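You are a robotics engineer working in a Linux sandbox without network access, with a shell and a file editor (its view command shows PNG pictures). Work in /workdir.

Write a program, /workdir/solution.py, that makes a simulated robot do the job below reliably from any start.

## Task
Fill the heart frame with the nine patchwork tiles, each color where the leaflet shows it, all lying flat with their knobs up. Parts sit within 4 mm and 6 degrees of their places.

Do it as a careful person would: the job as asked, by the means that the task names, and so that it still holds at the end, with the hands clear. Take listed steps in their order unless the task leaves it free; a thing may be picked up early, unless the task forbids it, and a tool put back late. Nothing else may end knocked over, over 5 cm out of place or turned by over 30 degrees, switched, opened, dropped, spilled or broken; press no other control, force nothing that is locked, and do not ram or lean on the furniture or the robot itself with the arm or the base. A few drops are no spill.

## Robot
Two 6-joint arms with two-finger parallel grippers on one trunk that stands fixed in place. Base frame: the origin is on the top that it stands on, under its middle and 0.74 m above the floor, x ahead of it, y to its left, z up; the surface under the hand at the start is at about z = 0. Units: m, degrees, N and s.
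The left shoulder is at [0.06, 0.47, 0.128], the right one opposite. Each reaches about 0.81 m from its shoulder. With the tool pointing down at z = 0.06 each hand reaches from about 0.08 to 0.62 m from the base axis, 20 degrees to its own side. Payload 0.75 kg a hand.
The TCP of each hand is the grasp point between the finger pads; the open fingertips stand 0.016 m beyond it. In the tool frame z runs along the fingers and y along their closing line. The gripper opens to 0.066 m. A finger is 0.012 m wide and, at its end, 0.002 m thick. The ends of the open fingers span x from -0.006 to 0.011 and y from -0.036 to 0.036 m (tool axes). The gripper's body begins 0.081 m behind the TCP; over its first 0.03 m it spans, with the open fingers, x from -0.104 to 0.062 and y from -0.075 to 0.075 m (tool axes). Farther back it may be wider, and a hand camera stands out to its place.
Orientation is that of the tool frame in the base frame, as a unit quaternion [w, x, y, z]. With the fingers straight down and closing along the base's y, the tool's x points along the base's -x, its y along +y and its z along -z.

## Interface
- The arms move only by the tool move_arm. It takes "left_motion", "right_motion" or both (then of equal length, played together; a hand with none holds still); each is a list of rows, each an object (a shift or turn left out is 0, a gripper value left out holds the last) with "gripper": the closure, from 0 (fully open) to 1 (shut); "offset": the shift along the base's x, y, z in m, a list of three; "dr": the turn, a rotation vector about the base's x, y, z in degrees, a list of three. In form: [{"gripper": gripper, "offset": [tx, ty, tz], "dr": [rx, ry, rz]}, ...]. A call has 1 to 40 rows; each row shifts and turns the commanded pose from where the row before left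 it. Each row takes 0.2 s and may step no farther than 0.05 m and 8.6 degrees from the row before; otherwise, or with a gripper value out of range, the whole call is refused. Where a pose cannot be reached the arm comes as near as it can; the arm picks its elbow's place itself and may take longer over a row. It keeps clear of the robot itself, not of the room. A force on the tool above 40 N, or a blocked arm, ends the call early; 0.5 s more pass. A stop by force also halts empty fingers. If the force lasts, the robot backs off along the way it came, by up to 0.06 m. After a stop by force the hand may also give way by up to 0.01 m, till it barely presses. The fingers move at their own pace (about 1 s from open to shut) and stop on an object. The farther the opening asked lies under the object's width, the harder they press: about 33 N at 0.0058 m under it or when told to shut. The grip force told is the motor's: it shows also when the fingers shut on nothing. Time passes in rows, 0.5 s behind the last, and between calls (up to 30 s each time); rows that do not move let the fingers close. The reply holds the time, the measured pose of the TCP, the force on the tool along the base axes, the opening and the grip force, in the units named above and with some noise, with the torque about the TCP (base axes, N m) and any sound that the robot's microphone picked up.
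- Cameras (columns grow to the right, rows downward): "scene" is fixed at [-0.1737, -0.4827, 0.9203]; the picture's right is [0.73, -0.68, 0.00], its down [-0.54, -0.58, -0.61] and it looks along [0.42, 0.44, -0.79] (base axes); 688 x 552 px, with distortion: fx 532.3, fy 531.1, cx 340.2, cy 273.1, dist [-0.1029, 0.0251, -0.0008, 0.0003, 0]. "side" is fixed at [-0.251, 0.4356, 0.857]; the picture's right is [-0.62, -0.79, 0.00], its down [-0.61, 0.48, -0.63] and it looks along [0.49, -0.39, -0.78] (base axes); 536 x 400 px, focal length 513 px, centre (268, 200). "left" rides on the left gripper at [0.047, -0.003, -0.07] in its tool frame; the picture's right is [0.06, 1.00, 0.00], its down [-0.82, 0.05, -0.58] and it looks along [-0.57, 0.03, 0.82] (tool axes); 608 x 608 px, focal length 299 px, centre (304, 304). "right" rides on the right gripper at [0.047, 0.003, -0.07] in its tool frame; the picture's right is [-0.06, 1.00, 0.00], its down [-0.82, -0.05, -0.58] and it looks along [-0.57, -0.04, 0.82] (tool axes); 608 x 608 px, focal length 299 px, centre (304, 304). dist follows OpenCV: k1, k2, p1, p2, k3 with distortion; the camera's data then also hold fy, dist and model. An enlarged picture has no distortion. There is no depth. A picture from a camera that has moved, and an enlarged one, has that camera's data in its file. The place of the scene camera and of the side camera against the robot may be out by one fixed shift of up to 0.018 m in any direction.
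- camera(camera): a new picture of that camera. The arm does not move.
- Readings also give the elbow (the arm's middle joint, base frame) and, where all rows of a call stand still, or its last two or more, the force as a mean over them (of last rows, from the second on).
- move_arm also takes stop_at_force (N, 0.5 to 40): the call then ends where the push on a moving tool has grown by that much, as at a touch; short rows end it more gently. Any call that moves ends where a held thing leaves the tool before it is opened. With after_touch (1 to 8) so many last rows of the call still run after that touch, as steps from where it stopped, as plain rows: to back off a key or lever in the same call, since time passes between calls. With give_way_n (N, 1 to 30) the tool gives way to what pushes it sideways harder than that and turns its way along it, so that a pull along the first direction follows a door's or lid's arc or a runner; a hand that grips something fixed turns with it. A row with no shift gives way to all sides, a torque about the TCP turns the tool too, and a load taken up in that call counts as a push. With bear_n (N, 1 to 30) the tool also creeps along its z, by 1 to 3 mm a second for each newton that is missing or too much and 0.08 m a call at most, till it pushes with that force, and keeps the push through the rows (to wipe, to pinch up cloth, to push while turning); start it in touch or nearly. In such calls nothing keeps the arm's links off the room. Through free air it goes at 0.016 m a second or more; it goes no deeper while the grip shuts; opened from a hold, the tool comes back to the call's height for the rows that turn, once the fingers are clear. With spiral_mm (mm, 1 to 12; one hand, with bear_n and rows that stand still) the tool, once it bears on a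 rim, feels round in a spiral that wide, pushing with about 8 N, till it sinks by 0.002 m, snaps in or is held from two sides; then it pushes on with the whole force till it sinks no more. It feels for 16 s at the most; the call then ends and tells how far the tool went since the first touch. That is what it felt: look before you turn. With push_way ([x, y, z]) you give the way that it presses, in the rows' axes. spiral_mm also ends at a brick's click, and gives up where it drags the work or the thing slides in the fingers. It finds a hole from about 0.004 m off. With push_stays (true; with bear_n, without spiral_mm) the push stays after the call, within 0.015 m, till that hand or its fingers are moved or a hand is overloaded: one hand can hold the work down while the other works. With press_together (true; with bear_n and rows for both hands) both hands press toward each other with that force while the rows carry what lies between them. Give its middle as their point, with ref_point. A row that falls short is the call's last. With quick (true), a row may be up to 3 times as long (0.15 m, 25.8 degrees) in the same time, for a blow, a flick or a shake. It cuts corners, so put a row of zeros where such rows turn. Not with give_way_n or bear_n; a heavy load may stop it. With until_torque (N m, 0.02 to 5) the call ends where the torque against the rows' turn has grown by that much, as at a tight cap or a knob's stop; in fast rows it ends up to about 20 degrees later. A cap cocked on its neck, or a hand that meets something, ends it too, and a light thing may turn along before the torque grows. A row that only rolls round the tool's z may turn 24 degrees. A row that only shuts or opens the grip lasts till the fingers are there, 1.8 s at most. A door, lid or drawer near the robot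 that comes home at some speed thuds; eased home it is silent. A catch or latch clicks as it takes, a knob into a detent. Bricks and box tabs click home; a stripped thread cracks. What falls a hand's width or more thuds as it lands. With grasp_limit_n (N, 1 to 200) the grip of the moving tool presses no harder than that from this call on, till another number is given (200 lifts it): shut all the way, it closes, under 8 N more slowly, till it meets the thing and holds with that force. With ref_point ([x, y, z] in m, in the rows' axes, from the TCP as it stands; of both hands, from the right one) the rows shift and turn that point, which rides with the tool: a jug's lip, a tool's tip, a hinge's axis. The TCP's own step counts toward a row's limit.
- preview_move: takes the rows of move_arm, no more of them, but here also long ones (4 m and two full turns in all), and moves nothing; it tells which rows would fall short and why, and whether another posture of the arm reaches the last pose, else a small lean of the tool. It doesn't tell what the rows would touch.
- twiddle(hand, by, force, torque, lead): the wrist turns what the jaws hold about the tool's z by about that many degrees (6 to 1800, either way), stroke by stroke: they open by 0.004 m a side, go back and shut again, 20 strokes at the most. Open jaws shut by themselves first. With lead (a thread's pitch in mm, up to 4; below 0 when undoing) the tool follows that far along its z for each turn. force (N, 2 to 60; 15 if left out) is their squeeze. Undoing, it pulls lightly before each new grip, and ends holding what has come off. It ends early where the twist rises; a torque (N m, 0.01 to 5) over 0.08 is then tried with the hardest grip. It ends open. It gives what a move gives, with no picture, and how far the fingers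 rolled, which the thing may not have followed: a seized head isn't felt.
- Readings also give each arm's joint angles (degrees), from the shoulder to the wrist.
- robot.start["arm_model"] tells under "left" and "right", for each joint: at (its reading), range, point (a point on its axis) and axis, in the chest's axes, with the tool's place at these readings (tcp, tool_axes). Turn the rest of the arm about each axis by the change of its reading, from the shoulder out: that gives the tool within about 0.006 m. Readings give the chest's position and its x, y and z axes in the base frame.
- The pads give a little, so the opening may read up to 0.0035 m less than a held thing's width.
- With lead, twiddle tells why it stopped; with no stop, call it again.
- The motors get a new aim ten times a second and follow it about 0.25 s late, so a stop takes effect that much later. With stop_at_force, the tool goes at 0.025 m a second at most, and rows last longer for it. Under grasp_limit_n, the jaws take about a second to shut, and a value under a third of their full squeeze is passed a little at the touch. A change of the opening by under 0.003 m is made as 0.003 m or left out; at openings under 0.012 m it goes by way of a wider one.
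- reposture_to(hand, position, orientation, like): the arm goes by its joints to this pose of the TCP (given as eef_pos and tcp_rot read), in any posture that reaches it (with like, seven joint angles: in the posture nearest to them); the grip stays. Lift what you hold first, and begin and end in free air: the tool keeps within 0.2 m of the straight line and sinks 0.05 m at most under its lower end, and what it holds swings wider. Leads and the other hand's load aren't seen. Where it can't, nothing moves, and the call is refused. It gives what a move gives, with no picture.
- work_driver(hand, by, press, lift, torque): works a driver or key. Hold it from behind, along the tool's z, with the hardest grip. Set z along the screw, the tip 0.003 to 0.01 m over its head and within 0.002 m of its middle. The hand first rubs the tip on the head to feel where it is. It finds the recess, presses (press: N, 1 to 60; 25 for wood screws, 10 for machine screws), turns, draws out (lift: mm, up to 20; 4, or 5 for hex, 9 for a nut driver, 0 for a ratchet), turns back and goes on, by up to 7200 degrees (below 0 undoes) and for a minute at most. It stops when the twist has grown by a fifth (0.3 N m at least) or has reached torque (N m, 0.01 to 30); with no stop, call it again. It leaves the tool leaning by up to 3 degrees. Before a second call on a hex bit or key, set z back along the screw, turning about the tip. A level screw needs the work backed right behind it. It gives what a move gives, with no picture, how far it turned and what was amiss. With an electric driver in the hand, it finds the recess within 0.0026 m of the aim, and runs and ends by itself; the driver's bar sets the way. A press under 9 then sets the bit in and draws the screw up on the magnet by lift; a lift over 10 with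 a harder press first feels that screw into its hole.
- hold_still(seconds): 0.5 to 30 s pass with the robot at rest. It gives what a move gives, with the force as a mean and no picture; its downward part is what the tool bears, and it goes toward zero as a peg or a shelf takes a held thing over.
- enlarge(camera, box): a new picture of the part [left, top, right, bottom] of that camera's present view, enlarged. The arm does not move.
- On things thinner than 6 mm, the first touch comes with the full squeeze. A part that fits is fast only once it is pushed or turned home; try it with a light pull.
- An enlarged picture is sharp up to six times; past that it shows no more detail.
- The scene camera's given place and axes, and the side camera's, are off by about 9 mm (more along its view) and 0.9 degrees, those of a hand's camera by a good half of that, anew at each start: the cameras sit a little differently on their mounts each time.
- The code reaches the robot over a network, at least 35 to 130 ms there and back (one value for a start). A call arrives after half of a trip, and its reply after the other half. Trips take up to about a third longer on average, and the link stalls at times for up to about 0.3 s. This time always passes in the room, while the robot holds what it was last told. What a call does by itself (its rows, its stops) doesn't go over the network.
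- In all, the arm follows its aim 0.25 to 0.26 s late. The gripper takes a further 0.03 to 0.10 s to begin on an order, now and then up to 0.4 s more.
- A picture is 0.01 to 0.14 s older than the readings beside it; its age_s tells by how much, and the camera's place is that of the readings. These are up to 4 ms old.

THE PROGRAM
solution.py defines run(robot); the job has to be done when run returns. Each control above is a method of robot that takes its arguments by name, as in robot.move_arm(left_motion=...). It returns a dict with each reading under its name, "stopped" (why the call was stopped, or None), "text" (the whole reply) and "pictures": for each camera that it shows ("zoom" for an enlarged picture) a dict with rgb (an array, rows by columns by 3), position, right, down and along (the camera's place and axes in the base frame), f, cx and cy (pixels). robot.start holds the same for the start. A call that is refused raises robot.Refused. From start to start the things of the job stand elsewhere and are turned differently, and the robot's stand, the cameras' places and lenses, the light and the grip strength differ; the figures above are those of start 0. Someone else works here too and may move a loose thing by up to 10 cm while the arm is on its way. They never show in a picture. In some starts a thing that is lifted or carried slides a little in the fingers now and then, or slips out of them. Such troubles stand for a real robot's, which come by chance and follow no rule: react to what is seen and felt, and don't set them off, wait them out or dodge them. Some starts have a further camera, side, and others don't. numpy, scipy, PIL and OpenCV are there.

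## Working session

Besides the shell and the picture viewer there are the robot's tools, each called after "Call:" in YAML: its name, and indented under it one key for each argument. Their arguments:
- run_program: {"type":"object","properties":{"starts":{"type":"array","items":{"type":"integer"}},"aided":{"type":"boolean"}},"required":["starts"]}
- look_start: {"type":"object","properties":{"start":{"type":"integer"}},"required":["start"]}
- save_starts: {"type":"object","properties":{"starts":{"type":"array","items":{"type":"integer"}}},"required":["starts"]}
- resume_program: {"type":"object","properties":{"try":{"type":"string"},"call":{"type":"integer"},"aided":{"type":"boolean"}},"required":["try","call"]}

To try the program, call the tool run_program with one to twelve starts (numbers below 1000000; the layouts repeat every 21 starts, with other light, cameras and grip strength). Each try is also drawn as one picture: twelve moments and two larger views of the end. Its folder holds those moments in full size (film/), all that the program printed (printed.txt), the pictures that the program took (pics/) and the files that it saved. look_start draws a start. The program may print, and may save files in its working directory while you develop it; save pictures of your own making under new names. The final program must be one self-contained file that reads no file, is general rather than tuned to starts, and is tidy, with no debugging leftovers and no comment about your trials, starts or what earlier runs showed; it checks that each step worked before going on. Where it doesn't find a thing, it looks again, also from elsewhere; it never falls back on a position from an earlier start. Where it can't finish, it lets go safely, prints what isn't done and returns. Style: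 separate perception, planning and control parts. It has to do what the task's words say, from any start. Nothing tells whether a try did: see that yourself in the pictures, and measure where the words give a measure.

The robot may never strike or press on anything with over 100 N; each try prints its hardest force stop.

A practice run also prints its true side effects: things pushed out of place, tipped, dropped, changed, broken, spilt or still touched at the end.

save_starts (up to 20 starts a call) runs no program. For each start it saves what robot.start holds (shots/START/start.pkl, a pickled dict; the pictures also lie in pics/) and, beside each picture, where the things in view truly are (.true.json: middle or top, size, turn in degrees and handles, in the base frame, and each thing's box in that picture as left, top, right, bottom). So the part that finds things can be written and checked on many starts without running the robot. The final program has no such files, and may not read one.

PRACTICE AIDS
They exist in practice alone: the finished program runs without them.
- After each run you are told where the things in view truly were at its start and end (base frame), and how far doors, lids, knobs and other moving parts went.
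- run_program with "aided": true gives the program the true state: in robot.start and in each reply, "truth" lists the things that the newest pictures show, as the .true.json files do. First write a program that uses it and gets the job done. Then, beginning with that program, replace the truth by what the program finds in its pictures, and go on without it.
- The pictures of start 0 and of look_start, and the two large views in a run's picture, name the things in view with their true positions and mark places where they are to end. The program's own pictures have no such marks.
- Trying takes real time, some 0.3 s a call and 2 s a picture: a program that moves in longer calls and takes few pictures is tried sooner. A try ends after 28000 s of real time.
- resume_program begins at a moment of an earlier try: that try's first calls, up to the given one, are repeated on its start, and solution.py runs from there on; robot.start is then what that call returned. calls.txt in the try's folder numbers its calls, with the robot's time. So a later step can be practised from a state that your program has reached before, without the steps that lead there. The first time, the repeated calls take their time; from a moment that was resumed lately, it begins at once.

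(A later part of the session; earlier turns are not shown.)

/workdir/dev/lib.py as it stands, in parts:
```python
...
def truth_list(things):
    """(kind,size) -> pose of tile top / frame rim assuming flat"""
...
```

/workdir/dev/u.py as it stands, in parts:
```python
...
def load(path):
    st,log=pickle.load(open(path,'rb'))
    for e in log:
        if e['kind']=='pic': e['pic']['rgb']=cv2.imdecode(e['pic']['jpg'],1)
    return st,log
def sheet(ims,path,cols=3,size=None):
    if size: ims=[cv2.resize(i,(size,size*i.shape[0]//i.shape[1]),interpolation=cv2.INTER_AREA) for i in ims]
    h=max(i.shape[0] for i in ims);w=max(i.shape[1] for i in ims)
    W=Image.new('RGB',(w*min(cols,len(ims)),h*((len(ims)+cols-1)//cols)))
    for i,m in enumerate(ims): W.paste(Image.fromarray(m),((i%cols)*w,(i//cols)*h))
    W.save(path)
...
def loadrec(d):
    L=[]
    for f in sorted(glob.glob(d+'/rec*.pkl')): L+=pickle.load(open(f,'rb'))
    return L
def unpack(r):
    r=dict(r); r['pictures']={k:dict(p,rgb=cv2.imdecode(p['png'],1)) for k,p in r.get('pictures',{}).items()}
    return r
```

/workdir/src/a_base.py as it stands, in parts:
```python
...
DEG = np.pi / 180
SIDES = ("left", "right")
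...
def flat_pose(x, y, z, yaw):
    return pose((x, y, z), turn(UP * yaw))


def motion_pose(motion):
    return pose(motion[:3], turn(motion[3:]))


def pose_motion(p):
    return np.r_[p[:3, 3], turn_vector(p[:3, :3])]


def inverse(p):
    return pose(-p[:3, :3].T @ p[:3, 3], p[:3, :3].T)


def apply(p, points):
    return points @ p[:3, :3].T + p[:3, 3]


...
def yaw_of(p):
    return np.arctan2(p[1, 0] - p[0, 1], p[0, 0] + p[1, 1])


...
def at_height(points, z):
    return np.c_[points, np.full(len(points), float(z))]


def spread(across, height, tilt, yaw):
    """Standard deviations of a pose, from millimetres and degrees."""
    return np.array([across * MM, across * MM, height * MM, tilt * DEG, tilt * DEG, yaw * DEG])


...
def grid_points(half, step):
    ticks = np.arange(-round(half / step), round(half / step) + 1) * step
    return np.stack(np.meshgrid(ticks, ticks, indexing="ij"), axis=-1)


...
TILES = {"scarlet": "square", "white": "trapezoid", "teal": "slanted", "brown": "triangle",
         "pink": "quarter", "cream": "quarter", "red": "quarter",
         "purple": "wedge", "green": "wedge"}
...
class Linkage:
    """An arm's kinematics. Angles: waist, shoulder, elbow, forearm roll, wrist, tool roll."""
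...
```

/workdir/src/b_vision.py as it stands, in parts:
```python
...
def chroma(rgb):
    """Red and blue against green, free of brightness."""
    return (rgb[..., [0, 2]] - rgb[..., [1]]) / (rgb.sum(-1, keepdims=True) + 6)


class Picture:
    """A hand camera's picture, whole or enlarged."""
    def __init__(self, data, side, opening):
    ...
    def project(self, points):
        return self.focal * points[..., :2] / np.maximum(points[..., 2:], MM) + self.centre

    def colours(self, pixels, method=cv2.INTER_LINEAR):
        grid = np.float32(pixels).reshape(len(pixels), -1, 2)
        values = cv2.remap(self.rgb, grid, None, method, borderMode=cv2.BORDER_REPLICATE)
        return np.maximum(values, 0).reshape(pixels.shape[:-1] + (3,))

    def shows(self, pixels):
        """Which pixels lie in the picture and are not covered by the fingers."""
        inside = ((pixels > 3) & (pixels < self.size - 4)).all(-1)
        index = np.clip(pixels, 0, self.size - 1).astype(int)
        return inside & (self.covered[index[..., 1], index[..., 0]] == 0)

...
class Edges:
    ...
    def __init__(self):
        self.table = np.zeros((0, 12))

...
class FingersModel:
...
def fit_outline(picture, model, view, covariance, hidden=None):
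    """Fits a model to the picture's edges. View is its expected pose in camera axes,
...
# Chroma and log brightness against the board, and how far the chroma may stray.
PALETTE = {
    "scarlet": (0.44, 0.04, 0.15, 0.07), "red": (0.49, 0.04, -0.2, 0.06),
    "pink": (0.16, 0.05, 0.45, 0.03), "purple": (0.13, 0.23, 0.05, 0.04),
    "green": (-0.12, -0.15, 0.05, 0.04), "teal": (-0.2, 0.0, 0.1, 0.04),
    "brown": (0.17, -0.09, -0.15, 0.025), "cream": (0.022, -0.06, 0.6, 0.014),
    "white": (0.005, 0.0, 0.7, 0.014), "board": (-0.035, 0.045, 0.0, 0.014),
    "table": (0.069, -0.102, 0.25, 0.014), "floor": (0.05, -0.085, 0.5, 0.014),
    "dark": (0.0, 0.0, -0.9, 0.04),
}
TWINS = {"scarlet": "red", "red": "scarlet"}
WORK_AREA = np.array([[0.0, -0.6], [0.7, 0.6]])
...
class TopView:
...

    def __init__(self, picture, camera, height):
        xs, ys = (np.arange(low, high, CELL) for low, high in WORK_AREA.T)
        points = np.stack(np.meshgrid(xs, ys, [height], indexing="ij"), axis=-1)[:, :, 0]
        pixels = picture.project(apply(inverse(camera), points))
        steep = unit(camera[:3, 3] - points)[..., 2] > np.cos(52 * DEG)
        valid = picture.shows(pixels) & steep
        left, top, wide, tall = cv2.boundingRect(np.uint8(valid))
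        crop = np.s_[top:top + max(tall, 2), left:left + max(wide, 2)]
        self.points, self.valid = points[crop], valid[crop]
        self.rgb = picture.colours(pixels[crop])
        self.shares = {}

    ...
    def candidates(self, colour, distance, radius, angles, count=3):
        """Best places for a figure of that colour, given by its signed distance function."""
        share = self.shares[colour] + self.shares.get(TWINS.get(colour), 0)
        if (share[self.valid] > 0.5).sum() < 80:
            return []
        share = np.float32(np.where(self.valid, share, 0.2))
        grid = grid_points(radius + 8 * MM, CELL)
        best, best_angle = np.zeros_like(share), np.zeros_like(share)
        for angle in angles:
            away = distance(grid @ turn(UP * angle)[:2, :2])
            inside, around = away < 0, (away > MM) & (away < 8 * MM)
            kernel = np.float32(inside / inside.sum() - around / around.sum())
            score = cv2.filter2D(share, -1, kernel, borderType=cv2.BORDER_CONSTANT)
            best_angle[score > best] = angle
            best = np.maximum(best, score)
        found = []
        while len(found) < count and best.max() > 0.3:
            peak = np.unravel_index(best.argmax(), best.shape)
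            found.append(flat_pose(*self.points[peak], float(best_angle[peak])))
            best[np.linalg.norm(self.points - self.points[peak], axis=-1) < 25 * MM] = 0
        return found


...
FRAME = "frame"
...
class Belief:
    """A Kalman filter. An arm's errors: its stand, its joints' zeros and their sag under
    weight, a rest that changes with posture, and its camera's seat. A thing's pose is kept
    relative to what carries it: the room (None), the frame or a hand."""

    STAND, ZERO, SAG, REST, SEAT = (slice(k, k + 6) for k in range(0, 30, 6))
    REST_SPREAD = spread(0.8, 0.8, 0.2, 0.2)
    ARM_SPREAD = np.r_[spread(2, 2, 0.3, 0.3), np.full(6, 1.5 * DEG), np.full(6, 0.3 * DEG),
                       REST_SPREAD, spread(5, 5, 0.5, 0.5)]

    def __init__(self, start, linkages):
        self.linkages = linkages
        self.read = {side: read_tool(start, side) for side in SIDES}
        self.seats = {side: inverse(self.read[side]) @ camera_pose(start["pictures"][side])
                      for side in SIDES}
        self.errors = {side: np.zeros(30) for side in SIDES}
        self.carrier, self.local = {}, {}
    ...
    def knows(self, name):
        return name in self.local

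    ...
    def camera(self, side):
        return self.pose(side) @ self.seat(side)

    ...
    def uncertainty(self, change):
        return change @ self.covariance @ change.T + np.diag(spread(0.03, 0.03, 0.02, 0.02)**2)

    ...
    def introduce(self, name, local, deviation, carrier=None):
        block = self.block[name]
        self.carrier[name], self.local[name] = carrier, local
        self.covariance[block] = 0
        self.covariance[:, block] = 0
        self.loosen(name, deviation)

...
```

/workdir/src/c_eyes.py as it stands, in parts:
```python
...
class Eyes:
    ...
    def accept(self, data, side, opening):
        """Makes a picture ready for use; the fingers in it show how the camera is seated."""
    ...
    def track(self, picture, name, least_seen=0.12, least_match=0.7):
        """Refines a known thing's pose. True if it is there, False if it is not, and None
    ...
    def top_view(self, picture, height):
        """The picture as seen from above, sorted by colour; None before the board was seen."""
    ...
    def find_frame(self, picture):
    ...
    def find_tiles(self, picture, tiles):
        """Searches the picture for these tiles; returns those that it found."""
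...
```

```bash
cd /workdir && cat src/c_eyes.py dev/rec.py dev/u.py dev/lib.py dev/t_survey.py dev/exp3.py
```

```text
# ======================================================================================
# Perception 4: keeping the belief in step with the pictures
# ======================================================================================

MODELS = {FRAME: FrameModel(), **{tile: TileModel(tile_shape(tile)) for tile in TILES}}


class Eyes:
    def __init__(self, belief):
        self.belief = belief
        self.balance = {}

    def accept(self, data, side, opening):
        """Makes a picture ready for use; the fingers in it show how the camera is seated."""
        belief = self.belief
        picture = Picture(data, side, opening)
        belief.note_reading(side, picture.camera @ inverse(belief.seats[side]))
        if opening > FULL_OPENING - MM:
            view, change = belief.view(side, side)
            fit = fit_outline(picture, FingersModel(FULL_OPENING), view, belief.uncertainty(change))
            self.last=fit #DEV
            if fit.seen > 0.7 and fit.match > 0.8:
                belief.absorb(change, fit.motion, fit.information / 4)
        picture.cover_fingers(inverse(belief.seat(side)))
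        return picture

    def _hider(self, side, name):
        """A test for which points of a thing other things, or its own knob, hide."""
        belief = self.belief
        camera = belief.camera(side)
        others = {other: inverse(belief.pose(other)) @ camera
                  for other in [FRAME, *TILES] if other != name and belief.knows(other)}

        def hidden(view, points):
            result = np.zeros(len(points), bool)
            if name in TILES:
                beside = np.linalg.norm(points[:, :2], axis=1) > KNOB_RADIUS + MM
                result |= beside & pierces(KNOB, 0, KNOB_HEIGHT, points, inverse(view)[:3, 3])
            for other, into in others.items():
                local, eye = apply(into @ view, points), into[:3, 3]
                if other == FRAME:
                    result |= behind_rim(local, eye)
                elif np.linalg.norm(local, axis=1).min() < 0.2:
                    result |= pierces(tile_shape(other), -TILE_THICKNESS, 0, local, eye)
                    result |= pierces(KNOB, 0, KNOB_HEIGHT, local, eye)
            return result

        return hidden

    def track(self, picture, name, least_seen=0.12, least_match=0.7):
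        """Refines a known thing's pose. True if it is there, False if it is not, and None
        if the picture shows too little of its place."""
        view, change = self.belief.view(picture.side, name)
        fit = fit_outline(picture, MODELS[name], view, self.belief.uncertainty(change),
                          self._hider(picture.side, name))
        self.last=fit; fit.maha=0 if fit.motion is None else np.sqrt(fit.motion@np.linalg.solve(self.belief.uncertainty(change),fit.motion)); picture.__dict__.setdefault('fits',[]).append((name,fit,view)) #DEV
        if fit.seen < least_seen:
            return None
        if fit.match < least_match or not self._colour_agrees(picture.side, name, fit.colour):
            return False
        self.belief.absorb(change, fit.motion, fit.information)
        return True

    def _colour_agrees(self, side, name, colour):
        if side not in self.balance:
            return True
        return colour_misfit(colour * self.balance[side], name if name in TILES else "brown") < 5

    def top_view(self, picture, height):
        """The picture as seen from above, sorted by colour; None before the board was seen."""
        top = TopView(picture, self.belief.camera(picture.side), height)
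        if picture.side not in self.balance:
            board = top.board_colour()
            if board is None:
                return None
            self.balance[picture.side] = BOARD_COLOUR / board
        top.classify(self.balance[picture.side])
        return top

    def _confirm(self, picture, name, guess, deviation, least_seen):
        """Believes a thing to be at a guessed pose if its whole outline fits there."""
        belief = self.belief
        before = belief.snapshot()
        belief.introduce(name, guess, deviation)
        view, change = belief.view(picture.side, name)
        sight = unit(inverse(view)[:3, 3])
        information = np.zeros((6, 6))
        information[:3, :3] = (np.eye(3) - np.outer(sight, sight)) / (3 * MM)**2
        belief.absorb(change, np.zeros(6), information)
        if self.track(picture, name, least_seen, least_match=0.82):
            return True
        belief.restore(before)
        return False

    def find_frame(self, picture):
        def rim(points):
            return np.abs(heart_distance(points) - RIM_OUTER / 2) - RIM_OUTER / 2

        top = self.top_view(picture, BOARD_THICKNESS + FRAME_HEIGHT)
        guesses = top.candidates("brown", rim, 2 * LOBE + RIM_OUTER,
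                                 np.arange(0, 360, 5) * DEG) if top else []
        return any(self._confirm(picture, FRAME, guess, spread(40, 3, 1.5, 4), 0.5)
                   for guess in guesses)

    def find_tiles(self, picture, tiles):
        """Searches the picture for these tiles; returns those that it found."""
        top = self.top_view(picture, BOARD_THICKNESS + TILE_THICKNESS) if tiles else None
        found = []
        for tile in tiles if top else []:
            shape = tile_shape(tile)
            angles = np.arange(0, 360 / SYMMETRY.get(TILES[tile], 1), 7.5) * DEG
            guesses = top.candidates(tile, shape.distance, shape.radius, angles)
            if any(self._confirm(picture, tile, self._on_support(picture.side, guess),
                                 spread(40, 5, 9, 6), 0.75) for guess in guesses):
                found.append(tile)
        return found

    def _on_support(self, side, guess):
        """Raises a guess along its line of sight if that line meets the frame."""
        if not self.belief.knows(FRAME):
            return guess
        frame = self.belief.pose(FRAME)
        sight = self.belief.camera(side)[:3, 3] - guess[:3, 3]
        raised = shifted(guess, sight * (frame[2, 3] + 4 * MM - guess[2, 3]) / sight[2])
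        return raised if heart_distance(apply(inverse(frame), raised[:3, 3])) < RIM_OUTER else guess


# ---- dev recorder ----
import pickle as _pk, time as _time
class _Rec:
    def __init__(s,robot):
        s._r=robot; s.Refused=robot.Refused; s.start=robot.start; s.log=[]; s.n=0; s.size=0; s.count=0
        s.log.append(('start',{},s._pack(robot.start)))
    def _pack(s,r):
        r=dict(r); ps={}
        for k,p in r.get('pictures',{}).items():
            p=dict(p); p['png']=cv2.imencode('.png',p.pop('rgb'))[1]; s.size+=len(p['png']); ps[k]=p
        r['pictures']=ps; return r
    def flush(s):
        _pk.dump(s.log,open('rec%02d.pkl'%s.n,'wb')); s.n+=1; s.log=[]; s.size=0
    def __getattr__(s,name):
        def call(**kw):
            s.count+=1
            try: r=getattr(s._r,name)(**kw)
            except s.Refused as e:
                s.log.append((name,kw,{'refused':str(e)})); print('REFUSED',s.count,name,e); raise
            s.log.append((name,kw,s._pack(r)))
            if r.get('stopped'): print('STOPPED',s.count,r['stopped'])
            for k in r:
                if 'sound' in k or 'heard' in k or 'short' in k: print('NOTE',s.count,k,r[k])
            if s.size>25e6: s.flush()
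            return r
        return call
_inner_run=run
_REC=[None]
def dbg(*a):
    print('[%d]'%_REC[0].count,*[np.array2string(np.asarray(x),precision=2,suppress_small=True,max_line_width=200) if isinstance(x,(np.ndarray,float,np.floating)) else x for x in a])
def run(robot):
    r=_REC[0]=_Rec(robot); t0=_time.time(); c0=_time.process_time()
    try: _inner_run(r)
    finally:
        r.flush(); print('wall %.0f cpu %.0f'%(_time.time()-t0,_time.process_time()-c0))
import pickle,cv2,numpy as np
from PIL import Image
np.set_printoptions(precision=2,suppress=True,linewidth=170)
def load(path):
    st,log=pickle.load(open(path,'rb'))
    for e in log:
        if e['kind']=='pic': e['pic']['rgb']=cv2.imdecode(e['pic']['jpg'],1)
    return st,log
def sheet(ims,path,cols=3,size=None):
    if size: ims=[cv2.resize(i,(size,size*i.shape[0]//i.shape[1]),interpolation=cv2.INTER_AREA) for i in ims]
    h=max(i.shape[0] for i in ims);w=max(i.shape[1] for i in ims)
    W=Image.new('RGB',(w*min(cols,len(ims)),h*((len(ims)+cols-1)//cols)))
    for i,m in enumerate(ims): W.paste(Image.fromarray(m),((i%cols)*w,(i//cols)*h))
    W.save(path)
import glob
def loadrec(d):
    L=[]
    for f in sorted(glob.glob(d+'/rec*.pkl')): L+=pickle.load(open(f,'rb'))
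    return L
def unpack(r):
    r=dict(r); r['pictures']={k:dict(p,rgb=cv2.imdecode(p['png'],1)) for k,p in r.get('pictures',{}).items()}
    return r
import glob,sys,time
sys.path.insert(0,'/workdir/dev')
from u import loadrec,unpack,sheet
for _f in sorted(glob.glob('/workdir/src/*.py')): exec(compile(open(_f).read(),_f,'exec'))
def dbg(*a): print(*a)
DEFAULT=['scarlet','white','teal','brown','pink','cream','red','purple','green']
def truth_list(things):
    """(kind,size) -> pose of tile top / frame rim assuming flat"""
    out=[]
    for t in things:
        n=t['name'];c=np.array(t['centre']);H=flat_pose(*c,t['yaw']*DEG);A=flat_pose(0,0,0,45*DEG)
        if n=='heart frame': out.append((FRAME,H@pose((0,-0.10925+0.07*2**.5,0.0145))@A,t))
        elif 'tile' in n:
            kind=n.split()[0]
            for s,name in zip(SLOTS,DEFAULT):
                if s.kind!=kind: continue
                P=apply(A@s.pose,at_height(SHAPES[kind].core,0))[:,:2];size=P.max(0)-P.min(0)+0.002
                if abs(size-t['size'][:2]).max()>0.005: continue
                T=H@pose(np.r_[-(P.max(0)+P.min(0))/2,-0.006])@A@s.pose
                out.append((name,T,t))
    return out
def truth_err(name,T,things):
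    best=None
    for n,P,t in truth_list(things):
        if n==name:
            per=360/SYMMETRY.get(TILES.get(name),1)
            e=np.r_[(T[:3,3]-P[:3,3])*1e3,(yaw_of(inverse(P)@T)/DEG+per/2)%per-per/2,tilt_of(T)/DEG-t['tilt']]
            if best is None or np.abs(e).sum()<np.abs(best).sum(): best=e
    return best
def overlay(p,good_only=False):
    im=np.uint8(p.rgb.clip(0,255)).copy()
    cs,_=cv2.findContours(p.covered,cv2.RETR_EXTERNAL,cv2.CHAIN_APPROX_SIMPLE);cv2.drawContours(im,cs,-1,(0,100,255),1)
    for name,fit,view in getattr(p,'fits',[]):
        if fit.motion is None or (good_only and fit.match<0.7): continue
        now=view@motion_pose(fit.motion);e=MODELS[name].edges(inverse(now)[:3,3],p.focal)
        uv=p.project(apply(now,e.points));col=(0,255,0) if fit.match>0.7 else (255,0,255)
        for u in uv[p.shows(uv)]: im[int(round(u[1])),int(round(u[0]))]=col
        u=np.clip(uv.mean(0),20,540).astype(int);cv2.putText(im,'%s %.2f'%(name[:3],fit.match),(int(u[0]),int(u[1])),0,0.4,col,1)
    return im
from lib import *
import collections
COL=collections.defaultdict(list)
starts=[int(a) for a in sys.argv[1:]] or (1,2,3,4,6,8,10,11,12,13,15,18)
for s in starts:
    L=loadrec(f'../runs/006_start{s}');st=unpack(L[0][2]);t0=time.time()
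    B=Belief(st,{k:Linkage(st,k) for k in SIDES});E=Eyes(B);things=[t for n,k,r in L for t in r.get('truth',[])]
    pics=[];line=[]
    for n,k,r in L:
        if n!='camera': continue
        side=k['camera'];p=E.accept(unpack(r)['pictures'][side],side,0.066);pics.append(p);msg='' if E.last.match>0.9 and E.last.seen>0.7 else 'FING%.2f/%.2f '%(E.last.match,E.last.seen)
        for name in [FRAME,*TILES]:
            if B.knows(name):
                ok=E.track(p,name,0.4)
                if ok is False: msg+='!%s(%.2f) '%(name,E.last.match)
                if ok and E.last.maha>4: msg+='%s:m%.1f '%(name,E.last.maha)
        if not B.knows(FRAME) and E.find_frame(p): msg+='+frame '
        msg+=' '.join('+'+t[:3] for t in E.find_tiles(p,[t for t in TILES if not B.knows(t)]))
        for name,fit,v in getattr(p,'fits',[]):
            if fit.match>0.9 and fit.seen>0.5 and side in E.balance:
                c=fit.colour*E.balance[side];COL[name].append(np.r_[chroma(c),np.log(c.mean()/BOARD_COLOUR.mean())])
        b=TopView(p,B.camera(side),0.009).board_colour()
        if b is not None and side in E.balance: c=b*E.balance[side];COL['board'].append(np.r_[chroma(c),np.log(c.mean()/BOARD_COLOUR.mean())])
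        line.append(msg)
    print(s,'|'.join(line),'MISSING',[t for t in [FRAME,*TILES] if not B.knows(t)],'%.0fs'%(time.time()-t0))
    errs=np.array([truth_err(n,B.pose(n),things) for n in B.local if n!=LEAFLET]);print('   mean',errs.mean(0),'max',abs(errs).max(0))
    if len(starts)==1:
        sheet([overlay(p) for p in pics[:3]+pics[4:7]],'../tmp/a.png')
        for k in SIDES: print(B.errors[k][6:18]/DEG)
np.set_printoptions(precision=3)
for k,v in COL.items(): print(k,len(v),np.median(v,0),np.std(v,0))

def run(robot):
    aim={s:read_tool(robot.start,s) for s in SIDES}; L={s:Linkage(robot.start,s) for s in SIDES}
    def go(s,p,yaw,pitch):
        T=pose(p,turn(UP*yaw*DEG)@turn([0,pitch*DEG,0])@FINGERS_DOWN); a=aim[s]
        q=L[s].angles(T)
        if not L[s].reaches(q,3*DEG): print('no',s,p,q/DEG); return
        d=T[:3,3]-a[:3,3]; w=turn_vector(T[:3,:3]@a[:3,:3].T)/DEG; n=int(max(np.linalg.norm(d)/0.04,np.linalg.norm(w)/8))+1
        robot.move_arm(**{s+'_motion':[{'offset':list(d/n),'dr':list(w/n)}]*n+[{}]*2}); aim[s]=T
        robot.camera(camera=s)
    go('right',(0.34,-0.29,0.30),0,10)
    go('left',(0.34,0.29,0.30),0,10)
    go('left',(0.22,0.27,0.25),-40,10)
    go('left',(0.46,0.33,0.25),0,10)
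    go('right',(0.22,-0.27,0.25),40,10)
    go('right',(0.46,-0.33,0.25),0,10)
    go('right',(0.33,-0.06,0.25),60,0)
    go('right',(0.30,-0.04,0.22),0,-35)
```

```bash
cd /workdir/dev && python t_survey.py 6
```

```text
6 +sca +pin +red|+whi +bro +cre|!scarlet(0.86) +pur||+tea||+frame | MISSING ['green'] 7s
   mean [ -8.61 -62.17  -1.37 -20.59   1.93] max [ 66.2  536.38   5.28 178.08  12.35]
[-0.57 -1.09 -0.26 -0.77 -2.07 -0.95  0.    0.18 -0.01 -0.01 -0.    0.  ]
[ 0.83 -0.44  0.91 -3.62  1.23 -1.5   0.    0.05  0.08 -0.02 -0.08  0.  ]
scarlet 3 [ 0.329  0.045 -0.14 ] [0.009 0.001 0.037]
teal 2 [-0.175  0.017  0.092] [0.003 0.    0.022]
pink 2 [0.149 0.055 0.269] [0.003 0.    0.019]
red 1 [ 0.333  0.04  -0.135] [0. 0. 0.]
board 8 [-0.034  0.044 -0.025] [0.001 0.001 0.052]
white 5 [-0.004  0.003  0.585] [0.001 0.001 0.061]
brown 2 [ 0.115 -0.068 -0.312] [0.005 0.003 0.093]
cream 2 [ 0.011 -0.041  0.391] [0.002 0.002 0.12 ]
purple 5 [ 0.093  0.198 -0.132] [0.003 0.003 0.067]
frame 1 [ 0.116 -0.071 -0.431] [0. 0. 0.]
```

View /workdir/tmp/a.png

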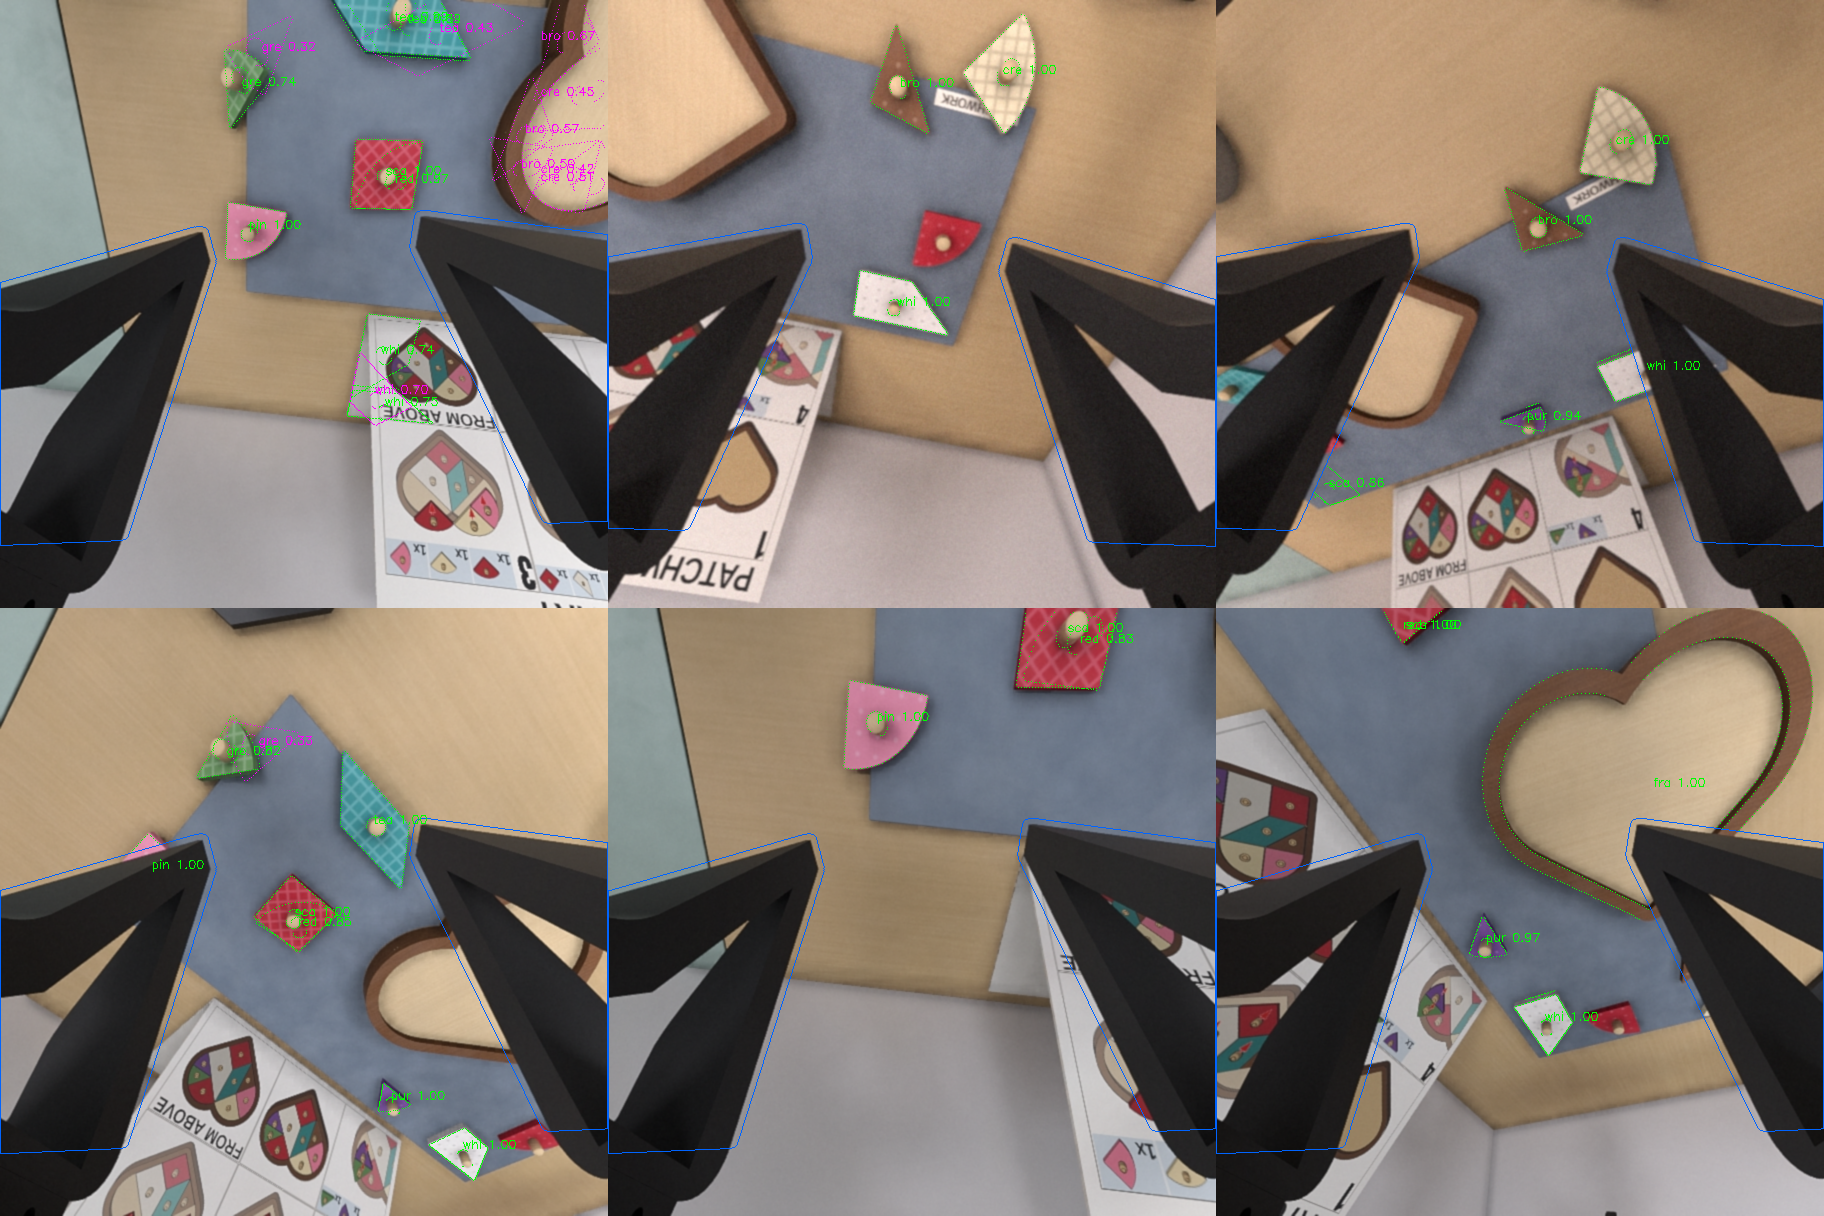

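View /workdir/start0/pics/000_scene.png

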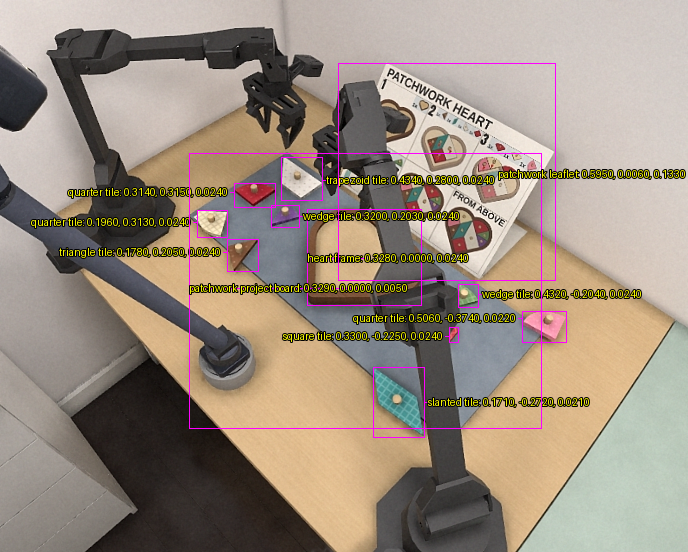

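```bash
cd /workdir/dev && cat > t_col.py <<'EOF'
from lib import *
import collections
COL=collections.defaultdict(list)
for s in (1,2,3,4,6,8,10,11,12,13,15,18):
    L=loadrec(f'../runs/006_start{s}');st=unpack(L[0][2])
    B=Belief(st,{k:Linkage(st,k) for k in SIDES});E=Eyes(B);things=[t for n,k,r in L for t in r.get('truth',[])]
    seen={}
    for n,T,t in truth_list(things):
        if n in('pink','green') and T[1,3]>0 or n in('cream','red','purple') and T[1,3]<0: continue
        seen.setdefault(n,[]).append((T,t))
    B.introduce(FRAME,seen[FRAME][0][0],spread(1,1,1,1))
    for n in ('scarlet','white','teal','brown','pink','purple','green'):
        if n in seen and seen[n][0][1]['tilt']<2: B.introduce(n,seen[n][0][0],spread(1,1,1,1))
    for n,k,r in L:
        if n!='camera': continue
        side=k['camera'];p=E.accept(unpack(r)['pictures'][side],side,0.066)
        top=E.top_view(p,0.0)
        for name in [FRAME,*TILES]:
            if B.knows(name): E.track(p,name,0.4)
        if side=='left': E.find_tiles(p,[t for t in ('red','cream') if not B.knows(t)])
        def add(name,c):
            c=c*E.balance[side];COL[name]+=list(np.c_[chroma(c),np.log(c.mean(-1)/BOARD_COLOUR.mean())])
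            c=np.median(c,0);COL[name+'_med'].append(np.r_[chroma(c),np.log(c.mean(-1)/BOARD_COLOUR.mean())])
        for name,fit,v in getattr(p,'fits',[]):
            if fit.match>0.95 and fit.seen>0.8:
                v=v@motion_pose(fit.motion)
                for nm,P in ((name,MODELS[name].face),('floor',at_height(grid_points(.04,.01).reshape(-1,2),-.0085)) if name==FRAME else ('knob',at_height(grid_points(.003,.003).reshape(-1,2),.021))):
                    uv=p.project(apply(v,P));uv=uv[p.shows(uv)]
                    if len(uv): add(nm,p.colours(uv))
        m=top.valid&(abs(top.points[...,1])>0.47)&(abs(top.points[...,1])<0.55)&(top.points[...,0]>0.25)&(top.points[...,0]<0.6)
        if m.sum()>200: add('table',top.rgb[m][::20])
np.set_printoptions(precision=3,suppress=True)
for k,v in sorted(COL.items()):
    if '_med' not in k: m=np.array(COL[k+'_med']);print(k,len(m),np.median(v,0),'px5/95',*np.percentile(v,[5,95],axis=0),'med',m.min(0),m.max(0))
EOF
python t_col.py
```

```text
brown 19 [ 0.112 -0.065 -0.23 ] px5/95 [ 0.078 -0.087 -0.477] [ 0.134 -0.054  0.012] med [ 0.107 -0.088 -0.403] [ 0.135 -0.059 -0.045]
cream 19 [ 0.011 -0.041  0.458] px5/95 [ 0.004 -0.05   0.217] [ 0.016 -0.036  0.643] med [ 0.006 -0.045  0.27 ] [ 0.014 -0.037  0.593]
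floor 17 [ 0.035 -0.062  0.271] px5/95 [ 0.027 -0.07   0.164] [ 0.039 -0.056  0.636] med [ 0.025 -0.072  0.188] [ 0.038 -0.056  0.663]
frame 17 [ 0.119 -0.077 -0.454] px5/95 [ 0.106 -0.092 -0.58 ] [ 0.134 -0.066 -0.173] med [ 0.113 -0.084 -0.539] [ 0.129 -0.071 -0.08 ]
green 38 [-0.097 -0.106 -0.009] px5/95 [-0.12  -0.133 -0.244] [ 0.03  -0.065  0.302] med [-0.114 -0.13  -0.18 ] [-0.083 -0.097  0.259]
knob 210 [ 0.035 -0.06   0.372] px5/95 [ 0.012 -0.069  0.165] [ 0.042 -0.023  0.533] med [-0.002 -0.071  0.054] [ 0.053 -0.016  0.642]
pink 14 [0.147 0.057 0.295] px5/95 [0.108 0.048 0.114] [0.163 0.062 0.568] med [0.118 0.053 0.216] [0.16  0.061 0.638]
purple 35 [ 0.09   0.194 -0.056] px5/95 [ 0.042 -0.038 -0.291] [0.102 0.21  0.278] med [ 0.08   0.176 -0.262] [0.1   0.205 0.188]
red 29 [ 0.412  0.047 -0.272] px5/95 [ 0.297  0.013 -0.5  ] [ 0.467  0.056 -0.023] med [ 0.387  0.043 -0.465] [ 0.455  0.051 -0.026]
scarlet 22 [ 0.33   0.044 -0.141] px5/95 [ 0.267  0.037 -0.37 ] [0.418 0.051 0.063] med [ 0.309  0.04  -0.296] [ 0.362  0.046 -0.045]
table 72 [ 0.045 -0.074  0.207] px5/95 [ 0.038 -0.081  0.023] [ 0.054 -0.062  0.356] med [ 0.036 -0.082 -0.02 ] [ 0.054 -0.061  0.41 ]
teal 14 [-0.172  0.02   0.054] px5/95 [-0.207  0.015 -0.156] [-0.146  0.024  0.222] med [-0.182  0.016 -0.11 ] [-0.166  0.023  0.134]
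white 20 [-0.004  0.004  0.539] px5/95 [-0.007 -0.008  0.347] [0.005 0.009 0.678] med [-0.007  0.001  0.383] [-0.     0.008  0.698]
```

```bash
cd /workdir/dev && cat > t_leaf0.py <<'EOF'
from lib import *
ims=[]
for s in (1,3,11):
    L=loadrec(f'../runs/006_start{s}')
    r=[r for n,k,r in L if n=='camera'][-1]
    ims.append(unpack(r)['pictures']['right']['rgb'])
    print([t for t in r['truth'] if 'leaf' in t['name']])
sheet(ims,'../tmp/a.png')
EOF
python t_leaf0.py
```

```text
[{'name': 'patchwork leaflet', 'centre': [0.604, -0.007, 0.133], 'size': [0.42, 0.193, 0.265], 'yaw': -92.0, 'tilt': 0, 'foot_top_z': [0.0, 0.265]}]
[{'name': 'patchwork leaflet', 'centre': [0.598, 0.012, 0.133], 'size': [0.42, 0.193, 0.265], 'yaw': -93.0, 'tilt': 0, 'foot_top_z': [0.0, 0.265]}]
[{'name': 'patchwork leaflet', 'centre': [0.6, -0.017, 0.133], 'size': [0.42, 0.193, 0.265], 'yaw': -96.0, 'tilt': 0, 'foot_top_z': [0.0, 0.265]}]
```

View /workdir/tmp/a.png

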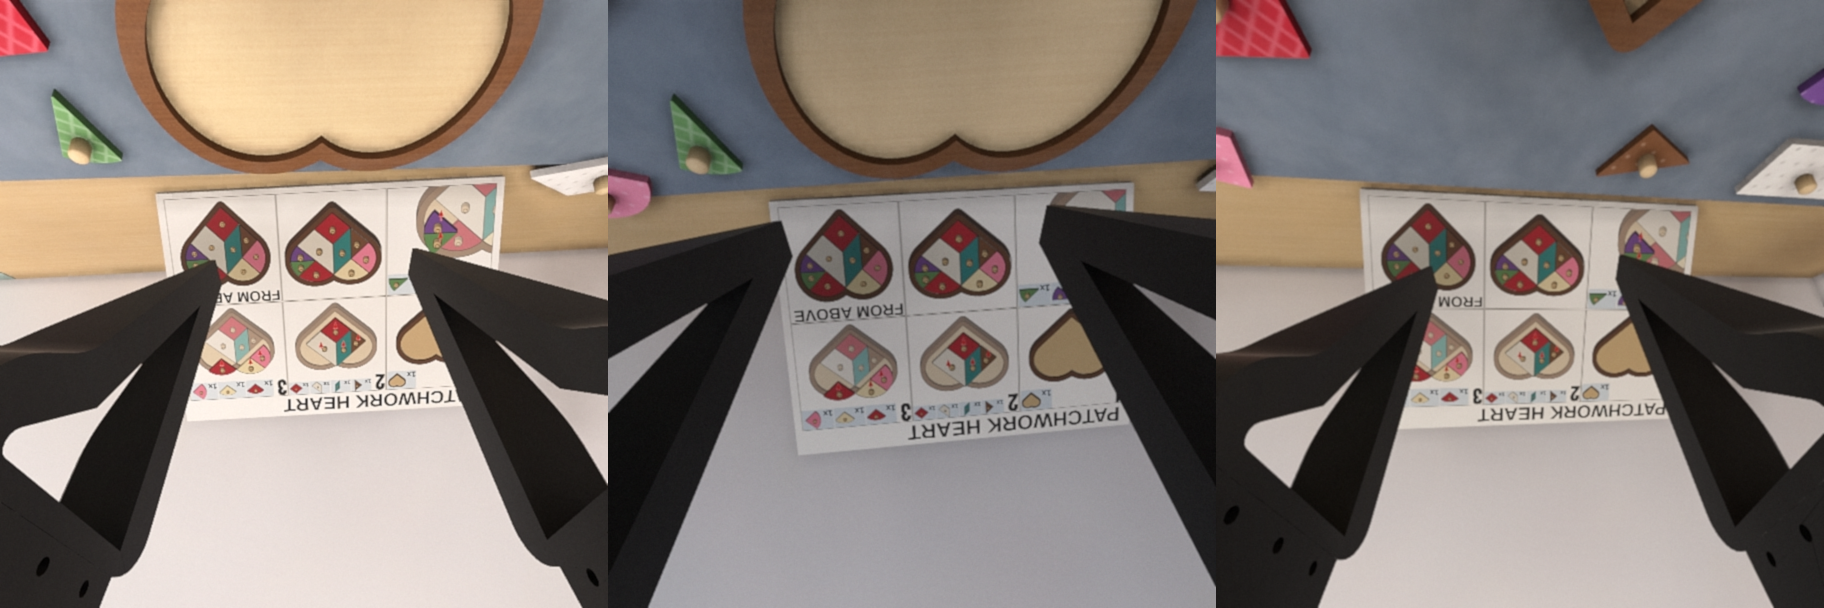

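```bash
cd /workdir/dev && cat > t_fing.py <<'EOF'
from lib import *
import pickle
for s in range(20):
    st=pickle.load(open(f'../shots/{s}/start.pkl','rb'))
    out=[]
    for side in SIDES:
        B=Belief(st,{k:Linkage(st,k) for k in SIDES})
        p=Picture(st['pictures'][side],side,0.066)
        best=None
        for dz in (0,-.01,.01,-.02,.02):
            B.errors[side][24+2]=dz
            view,ch=B.view(side,side)
            fit=fit_outline(p,FingersModel(0.066),view,B.uncertainty(ch))
            if best is None or fit.match>best[0].match+0.03: best=(fit,view,dz)
            if fit.match>0.95: break
        fit,view,dz=best
        e=pose_motion(inverse(B.seats[side])@inverse(view@motion_pose(fit.motion)))
        out.append('f%.0f m%.2f dz%3.0f %s %s'%(p.focal,fit.match,dz*1e3,np.round(e[:3]*1e3,1),np.round(e[3:]/DEG,1)))
    print(s,*out)
EOF
python t_fing.py
```

```text
0 f299 m0.99 dz  0 [-3.3 -5.1 -4.4] [ 0.4  0.1 -0.2] f299 m1.00 dz  0 [-3.  -1.1  2.9] [-0.2  0.3 -0. ]
1 f299 m0.97 dz  0 [ -4.1   0.5 -10.8] [-0.3 -0.  -0.1] f299 m1.00 dz  0 [-3.2 -1.2 -5.5] [-0.3  0.   0.1]
2 f299 m1.00 dz  0 [ 1.7  1.4 12.6] [-0.1  0.4  0.1] f299 m1.00 dz  0 [-0.4 -6.3  2.4] [ 0.1 -0.4  0.1]
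3 f299 m1.00 dz  0 [-5.1  2.3  7.7] [-0.6  0.1 -0.1] f299 m0.99 dz 10 [-0.2  5.  20.1] [-0.5  0.1 -0.1]
4 f299 m1.00 dz  0 [-2.7  5.3  3. ] [-0.2  0.5 -0.5] f299 m0.99 dz  0 [ 3.6 -0.7  0.5] [-0.  -0.1 -0.5]
5 f299 m1.00 dz  0 [-1.5  0.5 -0.8] [ 0.4  0.3 -0.2] f299 m1.00 dz  0 [ 2.1 -0.9 -4.1] [-0.6 -0.1  0.1]
6 f299 m1.00 dz  0 [0.3 5.4 0.5] [-0.  -0.  -0.4] f299 m1.00 dz  0 [-3.   7.9  4.3] [-0.5  0.3  0.8]
7 f299 m1.00 dz  0 [0.  1.6 0.7] [-0.5  0.3  0.4] f299 m1.00 dz  0 [ 4.7 -1.2  0.8] [-0.  -0.3  0.1]
8 f299 m0.99 dz  0 [-0.4 -0.9  4. ] [-0.7  0.2  0.1] f299 m1.00 dz  0 [-3.   4.5  6.9] [-0.7 -0.1  0.2]
9 f299 m1.00 dz  0 [ 1.6 -2.   5.8] [-0.1  0.3 -0.1] f299 m1.00 dz  0 [ 2.2 -1.7 -2.3] [-0.6 -0.3  0.2]
10 f299 m0.98 dz  0 [-5.1  3.5  0. ] [-0.3 -0.1  0.1] f299 m0.99 dz  0 [-3.4 -3.5  2. ] [-0.5 -0.3 -0.5]
11 f299 m1.00 dz  0 [-3.   2.8 -7.5] [-0.1 -0.2  0.3] f299 m1.00 dz  0 [ -1.1  -2.8 -14.1] [-0.4 -0.2  0.3]
12 f299 m1.00 dz  0 [-6.5  0.4  1.8] [-0.1 -0.  -0.4] f299 m0.99 dz  0 [-0.2 -0.1  1.6] [-0.1 -0.2  0.3]
13 f299 m1.00 dz  0 [-0.5 -3.5 -3. ] [-0.5  0.2 -0.1] f299 m1.00 dz  0 [-3.8 -1.5  4.8] [-0.2 -0.  -0.2]
14 f299 m1.00 dz  0 [-5.   2.1 -7.1] [ 0.  -0.2 -0.6] f299 m1.00 dz  0 [-1.5 -1.9 -3.8] [-0.1 -0.2 -0.5]
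15 f299 m0.99 dz  0 [-1.7 -1.4  5.2] [-0.1 -0.1 -0.2] f299 m0.99 dz  0 [-2.5 -3.1 -2.2] [-0.6 -0.6 -0.1]
16 f299 m0.99 dz  0 [-3.8 -5.1  3.1] [-0.3  0.4  0.1] f299 m1.00 dz  0 [-0.8  2.4  3.6] [-0.5 -0.1 -0.2]
17 f299 m0.99 dz  0 [ 1.1  8.6 -6.4] [-0.8  0.7 -0. ] f299 m0.98 dz  0 [2.8 1.7 2.8] [-0.5  0.  -0.4]
18 f299 m0.99 dz  0 [ 1.2 -2.  -7.5] [-0.2 -0.5  0.2] f299 m0.98 dz  0 [-0.3  1.4 -1.2] [-0.4 -0.1  0.1]
19 f299 m1.00 dz  0 [-2.3 -4.8 -3.5] [-0.1  0.2 -0.2] f299 m0.99 dz  0 [ 1.4 -0.1 -1.1] [-0.8  0.   0.2]
```

```bash
cd /workdir && python - <<'EOF'
import re
p='src/b_vision.py';s=open(p).read()
a=s.index('PALETTE = {');b=s.index('TWINS =')
s=s[:a]+'''PALETTE = {
    "scarlet": (0.335, 0.044, -0.14, 0.04), "red": (0.415, 0.047, -0.26, 0.04),
    "pink": (0.143, 0.057, 0.33, 0.02), "purple": (0.09, 0.194, -0.05, 0.03),
    "green": (-0.097, -0.108, 0.0, 0.03), "teal": (-0.174, 0.02, 0.05, 0.03),
    "brown": (0.116, -0.072, -0.32, 0.016), "cream": (0.011, -0.041, 0.45, 0.008),
    "white": (-0.003, 0.003, 0.53, 0.008), "board": (-0.034, 0.044, -0.05, 0.01),
    "wood": (0.04, -0.068, 0.25, 0.009), "shade": (0.05, -0.075, -0.25, 0.012),
    "dark": (0.0, 0.0, -0.9, 0.04),
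}
'''+s[b:]
s=s.replace("REST_SPREAD, spread(5, 5, 0.5, 0.5)]","REST_SPREAD, spread(4, 9, 0.5, 0.5)]")
s=s.replace('''    def __init__(self, picture, camera, height):''','''    def __init__(self, picture, camera, height, slant):''').replace("np.cos(52 * DEG)","np.cos(slant)")
s=s.replace("found.append(flat_pose(*self.points[peak], float(best_angle[peak])))","found.append(flat_pose(*self.points[peak], float(best_angle[peak])))\n            self.__dict__.setdefault('scores',{}).setdefault(colour,[]).append(best.max()) #DEV")
open(p,'w').write(s)
p='src/c_eyes.py';s=open(p).read()
s=s.replace("def top_view(self, picture, height):","def top_view(self, picture, height, slant=50 * DEG):").replace("picture.side), height)","picture.side), height, slant)")
open(p,'w').write(s)
EOF
cd dev && cat > t_leaf0.py <<'EOF'
from lib import *
ims=[]
for s in (1,2,3,4,6,8,10,11,12,13,15,18):
    L=loadrec(f'../runs/006_start{s}');st=unpack(L[0][2])
    B=Belief(st,{k:Linkage(st,k) for k in SIDES});E=Eyes(B)
    R=[(k['camera'],r) for n,k,r in L if n=='camera']
    p=E.accept(unpack(R[0][1])['pictures']['right'],'right',0.066);fm=E.last.match;E.top_view(p,0.009)
    p=E.accept(unpack(R[6][1])['pictures']['right'],'right',0.066);E.find_frame(p)
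    p=E.accept(unpack(R[7][1])['pictures']['right'],'right',0.066);E.track(p,FRAME)
    t0=time.time()
    top=E.top_view(p,0,68*DEG)
    def foot(P):
        return np.where(P[...,0]>0.012,1,np.maximum(-P[...,0],abs(P[...,1])-0.21))
    g=top.candidates('white',foot,0.21,np.arange(-30,30,1.5)*DEG)
    t=[t for t in R[7][1]['truth'] if 'leaf' in t['name']][0]
    print(s,fm,np.round(top.scores['white'],2),np.round(g[0][:2,3]-t['centre'][:2],3),round(yaw_of(g[0])/DEG-90-t['yaw'],1),'%.1f'%(time.time()-t0))
    u,v=np.meshgrid(np.arange(.23,-.23,-.001),np.arange(.34,-.02,-.001));a=60*DEG
    P=np.stack([v*np.cos(a),u,v*np.sin(a)],-1)
    im=p.colours(p.project(apply(inverse(B.camera('right'))@g[0],P)))*E.balance['right']
    ims.append(np.uint8(im.clip(0,255)))
sheet(ims[:8],'../tmp/a.png',4)
EOF
python t_leaf0.py
```

```text
1 0.9910714285714286 [0.9  0.89 0.85] [-0.08  0.02] -1.0 0.2
2 1.0 [0.94 0.92 0.84] [-0.08  0.02] -0.0 0.2
3 0.6808510638297872 [0.95 0.88 0.86] [-0.08 -0.01] -0.0 0.2
4 0.9910714285714286 [0.95 0.89 0.87] [-0.08 -0.01] -2.5 0.2
6 1.0 [0.87 0.85 0.82] [-0.1  0. ] -3.5 0.2
8 1.0 [0.97 0.95 0.91] [-0.1  0. ] 0.0 0.2
10 1.0 [0.97 0.95 0.91] [-0.08 -0.01] -1.0 0.2
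11 0.9910714285714286 [0.93 0.91 0.88] [-0.07 -0.01] -4.5 0.2
12 1.0 [0.95 0.91 0.86] [-0.09 -0.01] -1.5 0.2
13 1.0 [0.95 0.91 0.87] [-0.09 -0.  ] -1.5 0.2
15 0.9821428571428571 [0.96 0.92 0.87] [-0.08 -0.01] 0.5 0.2
18 0.9910714285714286 [0.92 0.87 0.87] [-0.09  0.02] 0.5 0.2
```

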